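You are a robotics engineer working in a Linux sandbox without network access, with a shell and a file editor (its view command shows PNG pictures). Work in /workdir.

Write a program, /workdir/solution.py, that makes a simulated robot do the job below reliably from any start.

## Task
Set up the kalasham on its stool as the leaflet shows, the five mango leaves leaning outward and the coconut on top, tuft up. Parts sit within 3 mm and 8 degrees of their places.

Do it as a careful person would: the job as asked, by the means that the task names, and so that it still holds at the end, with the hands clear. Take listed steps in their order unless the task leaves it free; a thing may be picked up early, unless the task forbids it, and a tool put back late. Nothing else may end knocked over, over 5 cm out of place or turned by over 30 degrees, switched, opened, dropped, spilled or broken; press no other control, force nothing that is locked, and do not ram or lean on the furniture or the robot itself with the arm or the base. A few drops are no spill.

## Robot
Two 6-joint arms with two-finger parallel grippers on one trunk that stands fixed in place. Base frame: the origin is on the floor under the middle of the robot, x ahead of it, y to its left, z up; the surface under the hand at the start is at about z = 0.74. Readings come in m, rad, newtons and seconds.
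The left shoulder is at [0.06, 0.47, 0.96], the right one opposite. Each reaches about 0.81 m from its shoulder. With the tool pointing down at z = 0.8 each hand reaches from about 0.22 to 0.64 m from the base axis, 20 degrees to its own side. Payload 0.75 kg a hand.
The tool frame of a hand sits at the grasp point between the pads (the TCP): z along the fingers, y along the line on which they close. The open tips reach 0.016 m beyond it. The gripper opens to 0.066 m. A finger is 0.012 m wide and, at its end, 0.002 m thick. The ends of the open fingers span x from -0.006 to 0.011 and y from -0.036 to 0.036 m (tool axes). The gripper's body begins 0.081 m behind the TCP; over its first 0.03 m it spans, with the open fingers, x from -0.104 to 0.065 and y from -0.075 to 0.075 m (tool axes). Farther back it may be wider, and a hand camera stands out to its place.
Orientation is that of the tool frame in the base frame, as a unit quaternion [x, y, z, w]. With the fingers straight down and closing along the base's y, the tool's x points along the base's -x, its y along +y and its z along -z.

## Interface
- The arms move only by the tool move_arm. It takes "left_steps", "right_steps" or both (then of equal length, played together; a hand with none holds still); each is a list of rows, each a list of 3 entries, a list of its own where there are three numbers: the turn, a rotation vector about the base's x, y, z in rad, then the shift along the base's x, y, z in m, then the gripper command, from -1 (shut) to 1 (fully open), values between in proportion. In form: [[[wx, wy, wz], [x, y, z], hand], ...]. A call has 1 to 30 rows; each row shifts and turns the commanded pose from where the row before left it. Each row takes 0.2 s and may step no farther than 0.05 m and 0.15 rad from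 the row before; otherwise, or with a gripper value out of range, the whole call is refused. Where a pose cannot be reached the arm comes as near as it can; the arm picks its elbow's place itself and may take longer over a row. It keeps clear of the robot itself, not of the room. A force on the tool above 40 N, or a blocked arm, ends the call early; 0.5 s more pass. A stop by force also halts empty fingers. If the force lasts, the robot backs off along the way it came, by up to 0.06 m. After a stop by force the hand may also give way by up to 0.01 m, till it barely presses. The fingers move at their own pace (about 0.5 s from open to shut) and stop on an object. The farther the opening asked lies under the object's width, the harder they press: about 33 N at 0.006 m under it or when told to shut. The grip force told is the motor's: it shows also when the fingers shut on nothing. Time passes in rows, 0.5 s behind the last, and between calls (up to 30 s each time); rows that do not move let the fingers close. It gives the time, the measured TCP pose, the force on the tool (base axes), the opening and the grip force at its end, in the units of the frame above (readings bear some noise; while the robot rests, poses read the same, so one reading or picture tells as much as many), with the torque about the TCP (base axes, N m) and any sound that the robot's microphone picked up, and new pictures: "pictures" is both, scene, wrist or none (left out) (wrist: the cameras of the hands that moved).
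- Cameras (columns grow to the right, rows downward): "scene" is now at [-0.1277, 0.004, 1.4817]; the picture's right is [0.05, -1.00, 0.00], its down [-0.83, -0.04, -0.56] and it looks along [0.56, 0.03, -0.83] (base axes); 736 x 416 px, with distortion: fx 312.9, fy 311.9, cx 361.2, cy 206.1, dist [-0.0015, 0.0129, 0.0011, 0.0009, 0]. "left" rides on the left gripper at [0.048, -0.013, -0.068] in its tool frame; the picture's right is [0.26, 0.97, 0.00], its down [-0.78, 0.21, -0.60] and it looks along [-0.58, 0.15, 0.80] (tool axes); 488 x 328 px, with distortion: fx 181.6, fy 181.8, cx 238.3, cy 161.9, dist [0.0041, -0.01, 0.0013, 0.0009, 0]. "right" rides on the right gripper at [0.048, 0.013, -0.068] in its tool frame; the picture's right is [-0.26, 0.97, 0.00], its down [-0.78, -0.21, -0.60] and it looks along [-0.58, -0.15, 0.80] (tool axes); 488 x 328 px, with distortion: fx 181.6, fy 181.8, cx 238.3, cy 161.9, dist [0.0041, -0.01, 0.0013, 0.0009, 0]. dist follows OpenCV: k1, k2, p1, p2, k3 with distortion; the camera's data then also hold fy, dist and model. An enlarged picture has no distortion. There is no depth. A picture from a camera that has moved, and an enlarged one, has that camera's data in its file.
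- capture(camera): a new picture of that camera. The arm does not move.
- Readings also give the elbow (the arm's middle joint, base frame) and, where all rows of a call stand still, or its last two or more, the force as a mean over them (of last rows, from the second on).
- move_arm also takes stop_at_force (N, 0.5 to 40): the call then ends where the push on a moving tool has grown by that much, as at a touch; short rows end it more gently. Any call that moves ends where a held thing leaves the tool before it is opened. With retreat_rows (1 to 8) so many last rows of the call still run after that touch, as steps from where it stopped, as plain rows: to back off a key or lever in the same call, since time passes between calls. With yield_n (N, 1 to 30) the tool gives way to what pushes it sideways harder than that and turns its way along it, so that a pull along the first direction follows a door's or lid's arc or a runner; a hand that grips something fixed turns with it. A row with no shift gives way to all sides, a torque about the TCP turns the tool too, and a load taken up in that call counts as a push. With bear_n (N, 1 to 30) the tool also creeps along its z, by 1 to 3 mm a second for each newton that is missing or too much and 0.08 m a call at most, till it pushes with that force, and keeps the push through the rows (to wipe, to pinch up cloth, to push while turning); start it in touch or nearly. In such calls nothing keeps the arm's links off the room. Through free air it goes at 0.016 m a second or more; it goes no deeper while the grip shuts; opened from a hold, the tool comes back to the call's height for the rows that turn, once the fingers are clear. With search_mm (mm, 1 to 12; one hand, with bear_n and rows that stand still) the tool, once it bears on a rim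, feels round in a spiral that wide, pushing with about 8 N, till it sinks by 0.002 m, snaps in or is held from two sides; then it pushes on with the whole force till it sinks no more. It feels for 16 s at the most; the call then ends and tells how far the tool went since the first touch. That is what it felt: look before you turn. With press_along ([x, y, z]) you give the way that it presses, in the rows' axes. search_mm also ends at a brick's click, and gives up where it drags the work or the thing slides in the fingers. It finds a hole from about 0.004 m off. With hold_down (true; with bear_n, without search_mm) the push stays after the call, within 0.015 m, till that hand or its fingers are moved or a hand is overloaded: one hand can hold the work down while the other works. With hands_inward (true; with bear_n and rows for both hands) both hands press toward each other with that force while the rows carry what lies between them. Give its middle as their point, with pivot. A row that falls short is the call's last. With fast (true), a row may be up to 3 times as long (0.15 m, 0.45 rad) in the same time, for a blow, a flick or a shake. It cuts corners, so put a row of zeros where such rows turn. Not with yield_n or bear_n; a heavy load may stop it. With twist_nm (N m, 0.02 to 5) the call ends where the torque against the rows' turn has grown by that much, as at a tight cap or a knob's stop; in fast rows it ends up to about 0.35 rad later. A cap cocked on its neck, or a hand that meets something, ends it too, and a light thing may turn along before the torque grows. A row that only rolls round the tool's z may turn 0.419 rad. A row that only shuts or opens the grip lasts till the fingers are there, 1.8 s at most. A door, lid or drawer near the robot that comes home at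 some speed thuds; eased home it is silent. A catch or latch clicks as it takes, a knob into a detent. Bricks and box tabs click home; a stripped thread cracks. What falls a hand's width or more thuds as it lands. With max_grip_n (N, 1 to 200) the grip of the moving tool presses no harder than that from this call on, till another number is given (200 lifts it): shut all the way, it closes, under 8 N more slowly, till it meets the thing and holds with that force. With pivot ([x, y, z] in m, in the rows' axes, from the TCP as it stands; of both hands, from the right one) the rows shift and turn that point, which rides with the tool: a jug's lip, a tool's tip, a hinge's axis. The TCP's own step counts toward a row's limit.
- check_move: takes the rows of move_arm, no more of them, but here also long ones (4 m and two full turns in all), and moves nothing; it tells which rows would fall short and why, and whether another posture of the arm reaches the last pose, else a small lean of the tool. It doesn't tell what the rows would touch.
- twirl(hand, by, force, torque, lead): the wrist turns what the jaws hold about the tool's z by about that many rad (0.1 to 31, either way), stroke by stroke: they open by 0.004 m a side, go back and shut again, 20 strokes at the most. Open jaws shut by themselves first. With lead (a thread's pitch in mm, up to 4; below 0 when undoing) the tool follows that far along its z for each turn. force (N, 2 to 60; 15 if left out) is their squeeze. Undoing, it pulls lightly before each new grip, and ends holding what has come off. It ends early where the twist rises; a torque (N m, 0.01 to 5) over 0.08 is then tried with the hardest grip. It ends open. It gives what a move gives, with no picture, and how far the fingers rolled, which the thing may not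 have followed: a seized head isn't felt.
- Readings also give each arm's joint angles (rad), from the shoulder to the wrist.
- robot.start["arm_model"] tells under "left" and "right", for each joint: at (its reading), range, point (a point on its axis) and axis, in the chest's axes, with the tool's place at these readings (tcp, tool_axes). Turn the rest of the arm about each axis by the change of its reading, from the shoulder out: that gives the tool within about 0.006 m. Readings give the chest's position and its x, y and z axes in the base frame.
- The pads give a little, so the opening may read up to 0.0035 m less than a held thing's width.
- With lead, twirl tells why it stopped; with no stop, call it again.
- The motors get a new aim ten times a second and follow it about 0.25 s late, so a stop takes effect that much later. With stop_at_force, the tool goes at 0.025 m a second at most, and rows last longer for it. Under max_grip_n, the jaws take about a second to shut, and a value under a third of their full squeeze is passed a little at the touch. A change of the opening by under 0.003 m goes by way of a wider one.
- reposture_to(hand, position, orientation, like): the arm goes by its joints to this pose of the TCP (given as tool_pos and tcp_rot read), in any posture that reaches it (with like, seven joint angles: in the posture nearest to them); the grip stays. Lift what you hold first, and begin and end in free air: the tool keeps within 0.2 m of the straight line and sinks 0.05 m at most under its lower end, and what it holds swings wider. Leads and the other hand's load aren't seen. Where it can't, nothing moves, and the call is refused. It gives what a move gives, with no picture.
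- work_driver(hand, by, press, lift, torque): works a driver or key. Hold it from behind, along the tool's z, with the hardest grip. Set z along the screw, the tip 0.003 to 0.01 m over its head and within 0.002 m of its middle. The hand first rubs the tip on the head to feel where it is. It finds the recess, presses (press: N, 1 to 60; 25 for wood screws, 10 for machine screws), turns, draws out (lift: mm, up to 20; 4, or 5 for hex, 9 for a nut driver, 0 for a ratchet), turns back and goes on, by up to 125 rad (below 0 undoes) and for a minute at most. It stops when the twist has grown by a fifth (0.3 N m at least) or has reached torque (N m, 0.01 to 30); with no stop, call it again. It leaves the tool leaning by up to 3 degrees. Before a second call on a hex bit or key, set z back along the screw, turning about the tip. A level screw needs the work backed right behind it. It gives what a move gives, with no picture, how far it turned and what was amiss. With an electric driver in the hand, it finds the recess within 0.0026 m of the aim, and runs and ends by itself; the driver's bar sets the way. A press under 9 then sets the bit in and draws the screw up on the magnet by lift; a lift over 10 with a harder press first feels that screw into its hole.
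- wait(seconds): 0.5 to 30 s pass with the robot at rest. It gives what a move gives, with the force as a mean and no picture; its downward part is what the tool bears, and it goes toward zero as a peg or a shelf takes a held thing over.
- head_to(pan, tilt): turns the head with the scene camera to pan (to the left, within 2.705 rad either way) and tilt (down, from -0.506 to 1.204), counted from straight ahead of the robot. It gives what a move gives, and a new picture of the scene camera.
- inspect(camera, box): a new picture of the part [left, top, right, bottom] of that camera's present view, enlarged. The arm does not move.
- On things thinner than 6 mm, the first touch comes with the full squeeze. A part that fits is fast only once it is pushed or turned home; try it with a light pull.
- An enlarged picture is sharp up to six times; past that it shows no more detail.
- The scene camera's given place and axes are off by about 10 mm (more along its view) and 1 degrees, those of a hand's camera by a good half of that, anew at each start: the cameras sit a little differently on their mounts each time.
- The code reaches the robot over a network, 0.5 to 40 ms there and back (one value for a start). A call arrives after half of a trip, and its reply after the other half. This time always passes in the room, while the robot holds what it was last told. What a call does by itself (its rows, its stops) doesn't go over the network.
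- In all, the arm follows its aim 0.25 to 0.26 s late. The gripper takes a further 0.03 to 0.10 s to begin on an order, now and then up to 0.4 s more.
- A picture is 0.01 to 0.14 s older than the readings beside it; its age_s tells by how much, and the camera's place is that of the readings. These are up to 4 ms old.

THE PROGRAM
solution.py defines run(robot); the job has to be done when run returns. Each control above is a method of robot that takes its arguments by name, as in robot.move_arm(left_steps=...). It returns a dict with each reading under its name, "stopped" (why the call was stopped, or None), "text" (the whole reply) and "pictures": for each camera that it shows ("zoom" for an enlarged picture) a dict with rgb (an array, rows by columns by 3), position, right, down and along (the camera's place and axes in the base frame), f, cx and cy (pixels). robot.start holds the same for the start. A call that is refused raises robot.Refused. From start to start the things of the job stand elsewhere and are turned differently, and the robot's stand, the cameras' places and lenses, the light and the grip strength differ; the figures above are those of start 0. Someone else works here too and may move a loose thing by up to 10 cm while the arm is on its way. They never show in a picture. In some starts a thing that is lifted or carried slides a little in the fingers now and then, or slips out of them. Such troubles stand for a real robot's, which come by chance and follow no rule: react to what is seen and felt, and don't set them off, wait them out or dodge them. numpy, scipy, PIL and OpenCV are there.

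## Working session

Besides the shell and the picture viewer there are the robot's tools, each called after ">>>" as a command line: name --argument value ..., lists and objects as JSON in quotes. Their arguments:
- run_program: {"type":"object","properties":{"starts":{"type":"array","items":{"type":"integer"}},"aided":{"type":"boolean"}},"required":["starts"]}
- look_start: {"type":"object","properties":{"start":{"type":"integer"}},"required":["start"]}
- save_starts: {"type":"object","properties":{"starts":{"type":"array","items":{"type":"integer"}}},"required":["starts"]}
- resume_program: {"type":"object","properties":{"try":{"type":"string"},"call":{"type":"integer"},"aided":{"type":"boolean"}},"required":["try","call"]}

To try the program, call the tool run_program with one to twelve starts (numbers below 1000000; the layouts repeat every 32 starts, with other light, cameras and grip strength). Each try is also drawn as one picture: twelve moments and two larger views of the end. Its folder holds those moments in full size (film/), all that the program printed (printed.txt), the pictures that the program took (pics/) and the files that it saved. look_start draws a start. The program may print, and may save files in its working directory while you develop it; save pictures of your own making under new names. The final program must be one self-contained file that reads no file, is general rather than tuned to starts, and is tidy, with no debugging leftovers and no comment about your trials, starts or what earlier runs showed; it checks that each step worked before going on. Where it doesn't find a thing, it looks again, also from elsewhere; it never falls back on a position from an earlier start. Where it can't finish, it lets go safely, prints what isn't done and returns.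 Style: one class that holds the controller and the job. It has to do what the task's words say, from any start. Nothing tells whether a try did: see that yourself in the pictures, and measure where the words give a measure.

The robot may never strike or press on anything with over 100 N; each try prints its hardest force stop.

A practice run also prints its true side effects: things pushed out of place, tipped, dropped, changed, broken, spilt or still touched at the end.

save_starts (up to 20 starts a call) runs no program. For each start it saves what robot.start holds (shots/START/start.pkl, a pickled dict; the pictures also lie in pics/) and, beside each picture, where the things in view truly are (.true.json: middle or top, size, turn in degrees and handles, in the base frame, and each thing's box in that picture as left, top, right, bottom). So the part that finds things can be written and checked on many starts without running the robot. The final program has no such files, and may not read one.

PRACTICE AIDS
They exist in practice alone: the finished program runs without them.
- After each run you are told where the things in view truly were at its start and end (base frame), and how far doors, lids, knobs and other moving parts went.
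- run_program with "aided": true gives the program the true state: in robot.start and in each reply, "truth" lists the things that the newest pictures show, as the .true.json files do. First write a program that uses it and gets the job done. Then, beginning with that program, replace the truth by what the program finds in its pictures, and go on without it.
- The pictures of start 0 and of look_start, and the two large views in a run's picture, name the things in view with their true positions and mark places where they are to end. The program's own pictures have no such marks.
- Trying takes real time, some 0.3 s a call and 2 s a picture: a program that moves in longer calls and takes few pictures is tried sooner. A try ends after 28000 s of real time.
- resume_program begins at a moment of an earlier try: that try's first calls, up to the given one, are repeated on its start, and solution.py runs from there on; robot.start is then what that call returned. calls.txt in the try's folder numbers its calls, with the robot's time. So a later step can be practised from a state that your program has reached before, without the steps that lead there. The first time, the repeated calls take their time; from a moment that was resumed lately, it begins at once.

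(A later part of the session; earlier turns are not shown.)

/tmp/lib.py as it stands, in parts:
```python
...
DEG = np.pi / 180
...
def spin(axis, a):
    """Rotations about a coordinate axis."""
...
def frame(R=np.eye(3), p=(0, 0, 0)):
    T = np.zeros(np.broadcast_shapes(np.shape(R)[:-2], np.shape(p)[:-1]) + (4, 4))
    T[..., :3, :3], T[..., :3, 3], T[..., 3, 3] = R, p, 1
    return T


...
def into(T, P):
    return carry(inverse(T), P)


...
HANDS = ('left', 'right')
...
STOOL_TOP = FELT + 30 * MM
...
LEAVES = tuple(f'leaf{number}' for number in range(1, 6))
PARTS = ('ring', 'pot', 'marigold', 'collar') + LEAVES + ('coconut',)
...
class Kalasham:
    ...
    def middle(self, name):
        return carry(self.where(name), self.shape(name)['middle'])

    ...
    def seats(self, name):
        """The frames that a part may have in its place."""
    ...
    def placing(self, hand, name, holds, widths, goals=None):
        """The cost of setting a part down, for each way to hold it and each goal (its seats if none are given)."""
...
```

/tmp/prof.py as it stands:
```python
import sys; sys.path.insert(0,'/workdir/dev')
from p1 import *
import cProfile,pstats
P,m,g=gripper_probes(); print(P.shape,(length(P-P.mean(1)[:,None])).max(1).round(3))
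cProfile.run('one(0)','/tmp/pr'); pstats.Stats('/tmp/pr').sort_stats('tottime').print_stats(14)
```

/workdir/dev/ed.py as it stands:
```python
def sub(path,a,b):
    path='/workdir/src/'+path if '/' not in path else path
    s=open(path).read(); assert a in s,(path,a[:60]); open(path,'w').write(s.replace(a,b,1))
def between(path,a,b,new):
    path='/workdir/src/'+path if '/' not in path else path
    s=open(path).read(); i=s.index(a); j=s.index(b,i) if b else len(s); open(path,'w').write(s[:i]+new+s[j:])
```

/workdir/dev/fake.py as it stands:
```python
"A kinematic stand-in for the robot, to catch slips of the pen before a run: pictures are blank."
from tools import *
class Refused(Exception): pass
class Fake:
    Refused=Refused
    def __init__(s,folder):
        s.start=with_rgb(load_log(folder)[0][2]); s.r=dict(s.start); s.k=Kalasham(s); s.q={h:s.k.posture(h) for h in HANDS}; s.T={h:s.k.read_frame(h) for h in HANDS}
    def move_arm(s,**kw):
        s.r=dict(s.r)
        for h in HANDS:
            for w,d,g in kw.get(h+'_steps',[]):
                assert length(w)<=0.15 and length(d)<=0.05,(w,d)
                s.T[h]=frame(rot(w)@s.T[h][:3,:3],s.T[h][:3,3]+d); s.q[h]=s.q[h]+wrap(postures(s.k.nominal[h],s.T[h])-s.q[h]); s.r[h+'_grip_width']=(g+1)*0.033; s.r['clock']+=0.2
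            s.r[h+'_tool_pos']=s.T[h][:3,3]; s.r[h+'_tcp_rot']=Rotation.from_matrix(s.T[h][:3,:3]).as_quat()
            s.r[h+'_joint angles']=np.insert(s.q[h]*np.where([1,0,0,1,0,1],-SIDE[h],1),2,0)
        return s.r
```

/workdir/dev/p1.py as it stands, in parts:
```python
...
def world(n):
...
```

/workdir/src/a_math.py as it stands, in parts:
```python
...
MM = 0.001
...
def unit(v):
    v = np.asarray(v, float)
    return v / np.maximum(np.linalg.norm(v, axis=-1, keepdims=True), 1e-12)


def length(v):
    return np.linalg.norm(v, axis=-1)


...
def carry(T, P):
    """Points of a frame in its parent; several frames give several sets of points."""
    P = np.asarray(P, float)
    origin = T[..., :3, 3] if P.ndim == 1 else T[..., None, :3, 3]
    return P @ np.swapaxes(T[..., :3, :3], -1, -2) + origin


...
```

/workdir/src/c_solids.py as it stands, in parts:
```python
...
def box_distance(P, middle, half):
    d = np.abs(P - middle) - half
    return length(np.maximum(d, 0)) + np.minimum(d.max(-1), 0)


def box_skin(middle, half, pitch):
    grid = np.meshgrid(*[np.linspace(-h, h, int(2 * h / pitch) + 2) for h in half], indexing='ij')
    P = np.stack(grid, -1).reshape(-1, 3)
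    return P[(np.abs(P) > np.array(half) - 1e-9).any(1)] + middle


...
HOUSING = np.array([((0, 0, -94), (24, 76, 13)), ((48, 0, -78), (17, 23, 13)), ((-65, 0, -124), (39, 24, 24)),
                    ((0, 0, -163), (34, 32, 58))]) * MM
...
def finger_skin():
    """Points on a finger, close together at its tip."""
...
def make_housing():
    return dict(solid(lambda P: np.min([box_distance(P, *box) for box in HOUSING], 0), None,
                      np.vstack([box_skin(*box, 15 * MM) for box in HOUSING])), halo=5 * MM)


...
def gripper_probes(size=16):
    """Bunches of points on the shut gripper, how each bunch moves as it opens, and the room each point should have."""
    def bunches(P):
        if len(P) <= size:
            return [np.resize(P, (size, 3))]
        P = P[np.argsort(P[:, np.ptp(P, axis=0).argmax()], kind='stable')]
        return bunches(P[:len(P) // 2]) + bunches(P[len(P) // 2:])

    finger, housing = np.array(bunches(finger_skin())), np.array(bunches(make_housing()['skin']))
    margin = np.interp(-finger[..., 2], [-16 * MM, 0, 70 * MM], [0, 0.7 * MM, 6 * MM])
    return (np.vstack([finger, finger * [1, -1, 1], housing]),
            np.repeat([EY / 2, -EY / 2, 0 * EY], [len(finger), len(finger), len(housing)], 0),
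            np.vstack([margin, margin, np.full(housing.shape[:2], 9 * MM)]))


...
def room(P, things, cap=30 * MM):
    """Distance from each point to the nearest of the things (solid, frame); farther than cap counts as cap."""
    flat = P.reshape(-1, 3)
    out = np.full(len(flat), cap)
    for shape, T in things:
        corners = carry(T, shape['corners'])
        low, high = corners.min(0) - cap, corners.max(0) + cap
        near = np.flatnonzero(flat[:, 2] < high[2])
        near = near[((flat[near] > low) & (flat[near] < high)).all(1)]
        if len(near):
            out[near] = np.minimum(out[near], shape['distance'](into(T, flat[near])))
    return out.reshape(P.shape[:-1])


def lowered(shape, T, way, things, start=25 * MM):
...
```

```bash
cd /workdir; python3 - <<'E'
import sys; sys.path.insert(0,'/workdir/dev')
from ed import *
sub('c_solids.py',"finger, housing = np.array(bunches(finger_skin())), np.array(bunches(make_housing()['skin']))",
"finger = np.array(bunches(finger_skin()))\n    housing = np.vstack([bunches(box_skin(*box, 18 * MM)) for box in HOUSING])")
between('c_solids.py',"    flat = P.reshape(-1, 3)\n","    return out.reshape(P.shape[:-1])",'''    flat = P.reshape(-1, 3)
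    columns, out = np.ascontiguousarray(flat.T), np.full(len(flat), cap)
    least, most = columns.min(1, initial=9), columns.max(1, initial=-9)
    for shape, T in things:
        corners = carry(T, shape['corners'])
        low, high = corners.min(0) - cap, corners.max(0) + cap
        if (low > most).any() or (high < least).any():
            continue
        near = np.flatnonzero(((columns > low[:, None]) & (columns < high[:, None])).all(0))
        if len(near):
            out[near] = np.minimum(out[near], shape['distance']((flat.take(near, 0) - T[:3, 3]) @ T[:3, :3]))
''')
sub('a_math.py',"    return np.linalg.norm(v, axis=-1)\n","    return np.sqrt(np.einsum('...i,...i', v, v))\n")
sub('a_math.py',"np.maximum(np.linalg.norm(v, axis=-1, keepdims=True), 1e-12)","np.maximum(length(v), 1e-12)[..., None]")
sub('c_solids.py',"np.minimum(d.max(-1), 0)","np.minimum(np.maximum(np.maximum(d[..., 0], d[..., 1]), d[..., 2]), 0)")
E
export OMP_NUM_THREADS=1 OPENBLAS_NUM_THREADS=1; python3 /tmp/prof.py | cut -c1-160 | sed -n '4,18p';  time python3 dev/p1.py
```

```text
 0 rin r1.2(0.4) pot l0.8f(0.1) mar l0.5(0.1) col r0.9(0.0) lea r1.3(0.2) lea r2.4(0.7) lea r6.1>l(0.0) lea r2.5w(0.3) lea r3.8(1.2) coc l0.3(0.0) 2s
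Tue Dec 22 01:04:28 2026    /tmp/pr

         815941 function calls (815871 primitive calls) in 3.311 seconds

   Ordered by: internal time
   List reduced from 426 to 14 due to restriction <14>

   ncalls  tottime  percall  cumtime  percall filename:lineno(function)
      792    0.329    0.000    1.453    0.002 /tmp/lib.py:505(room)
    54654    0.318    0.000    0.318    0.000 {method 'reduce' of 'numpy.ufunc' objects}
    14394    0.243    0.000    0.286    0.000 /tmp/lib.py:86(carry)
      431    0.186    0.000    0.336    0.001 /tmp/lib.py:324(distance)
       24    0.158    0.007    0.158    0.007 {built-in method scipy.ndimage._nd_image.euclidean_feature_transform}
     1036    0.149    0.000    0.200    0.000 /tmp/lib.py:196(box_distance)
 0 rin r1.2(0.4) pot l0.8f(0.1) mar l0.5(0.1) col r0.9(0.0) lea r1.3(0.2) lea r2.4(0.7) lea r6.1>l(0.0) lea r2.5w(0.3) lea r3.8(1.2) coc l0.3(0.0) 2s
 1 rin l1.9(0.8) pot l0.9f(0.1) mar l0.7(0.1) col r1.0(0.0) lea l1.7(0.1) lea r2.5w(0.3) lea r1.6(0.2) lea r6.5w>l(0.0) lea r5.1>l>r>l(inf) coc l5.0>l0.3(0.1) 4s
 3 rin l1.2(0.6) pot r0.9f(0.0) mar l1.0(0.3) col r0.8(0.0) lea r1.6w(0.0) lea r1.8(0.3) lea r1.6(0.1) lea r1.6w(0.3) lea r5.1>l(0.0) coc NOPICK 2s
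 2 rin l2.7(0.7) pot l0.9f(0.1) mar l4.4>r0.7(0.1) col r1.0(0.0) lea r1.7w(0.1) lea r2.7(0.2) lea r3.0w(1.1) lea r2.6(0.5) lea r5.2w>l(0.1) coc l0.4(0.1) 5s
 4 rin l1.2(0.6) pot l0.8f(0.1) mar l0.5(0.1) col r1.0(0.1) lea r5.4>l(0.0) lea r1.5(0.1) lea r5.5>l>r(0.8) lea r5.5>l(0.0) lea r5.5w>l>r>l(inf) coc l0.8(0.0) 3s
 5 rin r1.0(0.3) pot l0.9f(0.0) mar l0.6(0.1) col r0.9(0.1) lea r1.0(0.1) lea l1.7(0.3) lea r1.2(0.1) lea r2.4(0.2) lea r5.4w>l(0.0) coc l0.2(0.0) 3s
 6 rin l1.0(0.4) pot l0.8f(0.0) mar l0.5(0.1) col r0.8(0.0) lea r1.2(0.1) lea NOPICK lea r1.6(0.2) lea r6.1>l(0.1) lea r3.1(0.3) coc l0.2(0.0) 2s
 7 rin l0.9(0.3) pot l0.8f(0.0) mar l0.5(0.1) col r0.9(0.1) lea r1.1(0.1) lea r1.5(0.2) lea r1.4w(0.2) lea r5.0>l(0.0) lea r4.9>l>r>l(inf) coc l0.2(0.0) 3s
 8 rin r1.7(0.3) pot l0.9f(0.1) mar l1.1(0.1) col r0.9(0.1) lea r1.9(0.0) lea r2.5(0.0) lea r1.0(0.0) lea r2.0w(0.3) lea r1.6w(0.1) coc l0.9(0.1) 2s
 9 rin r1.0(0.4) pot l0.9f(0.1) mar l0.7(0.2) col r0.9(0.1) lea r2.1(0.1) lea r0.5(0.1) lea r1.8w(0.1) lea r1.7(0.0) lea r5.2>l(0.1) coc l0.4(0.1) 2s
10 rin l1.5(0.5) pot l0.9f(0.1) mar l0.6(0.1) col r1.0(0.0) lea l0.9(0.1) lea r2.1(0.4) lea NOPICK lea r1.8(0.6) lea r6.5w>l>r>l(inf) coc NOPICK 2s
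11 rin r1.3(0.5) pot l1.1f(0.2) mar l1.1(0.2) col r0.9(0.1) lea r1.3w(0.1) lea r1.4w(0.1) lea NOPICK lea r1.8(0.4) lea NOPICK coc l0.5(0.2) 1s
12 rin l1.2(0.5) pot l0.8f(0.0) mar l0.5(0.1) col r0.9(0.0) lea r1.1(0.0) lea r1.1(0.3) lea r2.0w(0.2) lea r1.1(0.1) lea r3.2(0.1) coc l0.2(0.0) 2s
13 rin l1.0(0.4) pot l0.8f(0.1) mar l0.8(0.3) col r1.0(0.1) lea l1.5(0.1) lea r0.9(0.2) lea r5.3>l(0.2) lea r4.8>l(0.0) lea r1.6(0.2) coc l0.2(0.0) 2s
14 rin r1.2(0.6) pot l0.8f(0.0) mar l0.6(0.1) col l0.9(0.0) lea r3.0s(0.6) lea r2.4(0.1) lea r1.3(0.2) lea r0.8(0.1) lea r2.1(0.0) coc l0.3(0.0) 2s
15 rin l1.4(0.8) pot l0.8f(0.1) mar l0.5(0.1) col r0.9(0.1) lea r1.6(0.0) lea r2.4(0.6) lea r1.7w(0.3) lea l2.6(0.6) lea r5.5w>l>r>l(inf) coc l0.4(0.0) 3s
16 rin r1.5(0.5) pot l0.9f(0.1) mar l0.8(0.2) col r1.0(0.0) lea r1.0(0.2) lea r5.7w>l(0.4) lea r1.2(0.3) lea r6.3s>l>r(0.1) lea r5.8>l>r>l(inf) coc l0.3(0.1) 4s
17 rin r0.9(0.3) pot l0.9f(0.1) mar l1.0(0.3) col r0.8(0.1) lea r5.0s(0.5) lea r1.9(0.2) lea r2.7w(0.3) lea r1.5(0.5) lea r5.3>l>r>l(inf) coc l0.3(0.0) 3s
18 rin r1.2(0.5) pot l1.2f(0.2) mar l1.1(0.3) col r0.9(0.1) lea r0.9(0.1) lea r1.5w(0.2) lea r1.8(0.3) lea r1.7w(0.2) lea r2.2(0.6) coc l0.7(0.5) 2s
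19 rin l0.9(0.4) pot l0.9f(0.0) mar l0.7(0.2) col r0.8(0.1) lea r4.9s(0.5) lea r2.5(0.2) lea r1.6(0.5) lea r1.9(0.1) lea r4.8>l(0.0) coc l0.2(0.0) 2s
21 rin l0.7(0.2) pot l0.8f(0.0) mar l0.4(0.1) col r0.8(0.1) lea r1.4(0.2) lea r1.5w(0.1) lea r1.9(0.2) lea r1.6(0.4) lea r2.5(0.2) coc l4.8>NOSPOT(inf) 2s
20 rin l1.3(0.7) pot l0.8f(0.0) mar l0.5(0.1) col r1.0(0.1) lea r1.7(0.3) lea r2.2(0.3) lea r4.5>l(0.1) lea r6.0>l(0.0) lea r5.1>l>r>l(inf) coc l0.2(0.0) 3s
22 rin r1.9(0.3) pot l1.0f(0.0) mar l0.5(0.1) col r0.8(0.0) lea r1.1(0.1) lea r1.1(0.0) lea r1.5w(0.2) lea r1.5(0.1) lea r4.4>l(0.0) coc l0.2(0.0) 2s
23 rin r0.8(0.3) pot l0.9f(0.1) mar l1.0(0.2) col r0.8(0.1) lea r0.9(0.0) lea NOPICK lea r5.3>l(0.0) lea r4.5>l(0.0) lea r1.8w(0.1) coc NOPICK 2s
24 rin NOPICK pot l0.9f(0.1) mar l0.5(0.1) col r0.9(0.1) lea r0.5(0.1) lea r1.0(0.0) lea r1.8w(0.1) lea r6.8s>l(0.0) lea r1.5(0.1) coc l0.2(0.0) 2s
25 rin l0.7(0.2) pot l0.8f(0.0) mar l0.6(0.1) col r0.9(0.1) lea r0.5(0.0) lea r1.7(0.0) lea r3.1(1.0) lea r2.3w(0.7) lea r5.8>l(0.1) coc NOPICK 2s
27 rin l1.0(0.4) pot l0.8f(0.0) mar l0.5(0.1) col l0.9(0.0) lea l2.0(0.1) lea r1.1(0.0) lea r3.0(0.2) lea r3.1(0.5) lea r5.3>l>r(0.3) coc l0.8(0.0) 2s
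26 rin r1.0(0.4) pot l0.9f(0.1) mar r1.0(0.1) col r0.9(0.0) lea r1.1(0.1) lea r1.6w(0.2) lea r1.8w(0.2) lea r5.5w>l(0.0) lea r6.1>l>r>l(inf) coc l4.7>l0.3(0.1) 5s
28 rin l1.5(0.4) pot l0.8f(0.0) mar l0.6(0.1) col r1.0(0.0) lea r0.8(0.2) lea r1.5(0.3) lea r5.4w>l(0.0) lea r5.1>l>r>l(inf) lea r6.5w>l>r>l(inf) coc l0.2(0.0) 4s
29 rin r1.9(0.4) pot l0.9f(0.1) mar l0.7(0.1) col r0.9(0.1) lea r0.8(0.1) lea r1.1(0.6) lea r1.7w(0.3) lea r6.4>l(0.0) lea r1.3(0.2) coc l0.3(0.1) 2s
31 rin r1.1(0.4) pot l0.8f(0.1) mar l0.5(0.1) col r0.9(0.0) lea r2.6(0.1) lea r7.0>l(0.0) lea r2.1w(0.5) lea r6.3s>l(0.4) lea r4.7>l(0.9) coc l0.2(0.0) 2s
30 rin l3.0(1.0) pot l0.9f(0.1) mar l0.7(0.2) col r1.0(0.1) lea r2.1w(0.6) lea r2.8(0.1) lea r1.2(0.3) lea r5.6>l(0.2) lea r4.9>l>r>l(inf) coc l0.4(0.1) 3s
real	0m52.141s
user	1m37.476s
sys	0m5.022s
```

```bash
cd /workdir; cat > /tmp/s.py <<'E'
import sys; sys.path.insert(0,'/workdir/dev')
from p1 import *
k=world(0); G=k.grasps['leaf']; print(len(G['at']))
for n in PARTS: k.at.pop(n,None)
for xy in ((.58,.03),(.58,-.09),(.5,-.03),(.36,-.03)):
  print(xy)
  for full in (0,1):
    rows={h:'' for h in HANDS}
    for az in range(0,360,18):
        k.at['stool']=frame(spin(2,az*DEG),(*xy,STOOL_TOP)); k.done=[]
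        for n in PARTS[:4]: k.at[n]=k.seats(n)[0]
        S=k.seats('leaf1')
        for n,T in list(zip(LEAVES,S))[1:]:
            k.at.pop(n,None)
            if full: k.at[n]=T; k.done.append(n)
        for h in HANDS:
            c=k.placing(h,'leaf1',G['at'],G['width'])[:,0]; rows[h]+='%4d'%(c<1).sum()
    for h in HANDS: print(' ',full,h[0],rows[h])
for n,name in ((3,'coconut'),(10,'coconut'),(23,'coconut'),(25,'coconut'),(21,'coconut'),(1,'coconut'),(26,'coconut'),(24,'ring'),(6,'leaf2'),(10,'leaf3'),(11,'leaf3'),(11,'leaf5'),(23,'leaf2')):
    k=world(n); print(n,name,k.middle(name),k.at[name][:3,2],'board frame',into(k.at['board'],k.middle(name)),'from shoulders',[length((k.middle(name)-k.arm[h]['shoulder'])[:2]).round(2) for h in HANDS])
E
export OMP_NUM_THREADS=1 OPENBLAS_NUM_THREADS=1; python3 /tmp/s.py
```

```text
564
(0.58, 0.03)
  0 l    5  55  91  87  76  97 171 204 215 196 139  69  96  90  76  17   9  12   3  10
  0 r    0   0   0   0   0   0  36  66  66  66 123 161 163 163 148 104  64  73  62  19
  1 l    0   0  19  40  25  55 115 166 193 147  88  33  46  34   4   0   0   0   1   0
  1 r    0   0   0   0   0   0   0  12  27  25  71 118 154 153 106  55  25  27   6   0
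(0.58, -0.09)
  0 l    0   0  45  46  50  96 105  80  82 111  85  45  36  30   0   0   0   0   0   0
  0 r   21  21   4  21  21  71  99  93  99  85 159 221 241 220 161  86 102  90 100  72
  1 l    0   0   2   9  18  55  90  80  82  87  43  11  12   0   0   0   0   0   0   0
  1 r    4   4   2   4   4   1  23  49  55  46 111 166 194 166 112  47  55  49  24   2
(0.5, -0.03)
  0 l   39  80  96  94  70 128 203 228 213 178 106  94  93  94  65   8  19   8  18  15
  0 r   77  27  14  14  27  77 105 102 108 104 118 194 244 244 194 118 104 108 102 105
  1 l    0   5  40  49  33  80 147 195 173 120  65  42  46  24   3   0   2   2   4   1
  1 r    4  10   5   5  10   4  20  47  64  50  78 142 181 181 142  78  50  64  47  20
(0.36, -0.03)
  0 l  137 152 122 117  89 148 219 247 204 130 110 116 121 118  80  45  32  10  49 103
  0 r  167 128  83  12  49  87 121 164 195 180 146 151 208 227 184 136 126 169 185 199
  1 l   42  63  76  71  70 131 172 171 150  88  56  74  67  53  24  16  14   6  16  17
  1 r   73  35  26  10  24  30  63 100 128 126  89 106 154 160 154 120  99 124 130 106
3 coconut [0.741 0.202 0.773] [ 0.262  0.914 -0.309] board frame [0.263 0.26  0.024] from shoulders [np.float64(0.73), np.float64(0.96)]
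10 coconut [0.802 0.278 0.773] [ 0.083  0.947 -0.309] board frame [0.305 0.287 0.024] from shoulders [np.float64(0.77), np.float64(1.05)]
23 coconut [0.621 0.472 0.773] [ 0.909 -0.278 -0.309] board frame [0.116 0.526 0.024] from shoulders [np.float64(0.56), np.float64(1.1)]
25 coconut [0.735 0.322 0.774] [ 0.724  0.608 -0.326] board frame [0.285 0.332 0.025] from shoulders [np.float64(0.69), np.float64(1.04)]
21 coconut [0.595 0.5   0.774] [ 0.669  0.669 -0.326] board frame [0.138 0.508 0.025] from shoulders [np.float64(0.54), np.float64(1.11)]
1 coconut [0.57  0.509 0.774] [ 0.936  0.132 -0.326] board frame [0.07  0.519 0.025] from shoulders [np.float64(0.51), np.float64(1.1)]
26 coconut [0.545 0.419 0.773] [ 0.934  0.181 -0.309] board frame [0.045 0.479 0.024] from shoulders [np.float64(0.49), np.float64(1.01)]
24 ring [ 0.618 -0.046  0.76 ] [0. 0. 1.] board frame [0.126 0.01  0.011] from shoulders [np.float64(0.76), np.float64(0.7)]
6 leaf2 [ 0.519 -0.138  0.753] [ 0.854 -0.325  0.407] board frame [ 0.069 -0.078  0.004] from shoulders [np.float64(0.76), np.float64(0.57)]
10 leaf3 [ 0.532 -0.107  0.753] [-0.863  0.3    0.407] board frame [ 0.042 -0.102  0.004] from shoulders [np.float64(0.75), np.float64(0.6)]
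11 leaf3 [ 0.618 -0.425  0.751] [-0.652 -0.595  0.469] board frame [ 0.118 -0.365  0.002] from shoulders [np.float64(1.05), np.float64(0.56)]
11 leaf5 [ 0.552 -0.385  0.749] [0.221 0.789 0.574] board frame [ 0.052 -0.325  0.   ] from shoulders [np.float64(0.99), np.float64(0.5)]
23 leaf2 [0.606 0.024 0.753] [-0.886 -0.223  0.407] board frame [0.101 0.078 0.004] from shoulders [np.float64(0.71), np.float64(0.74)]
```

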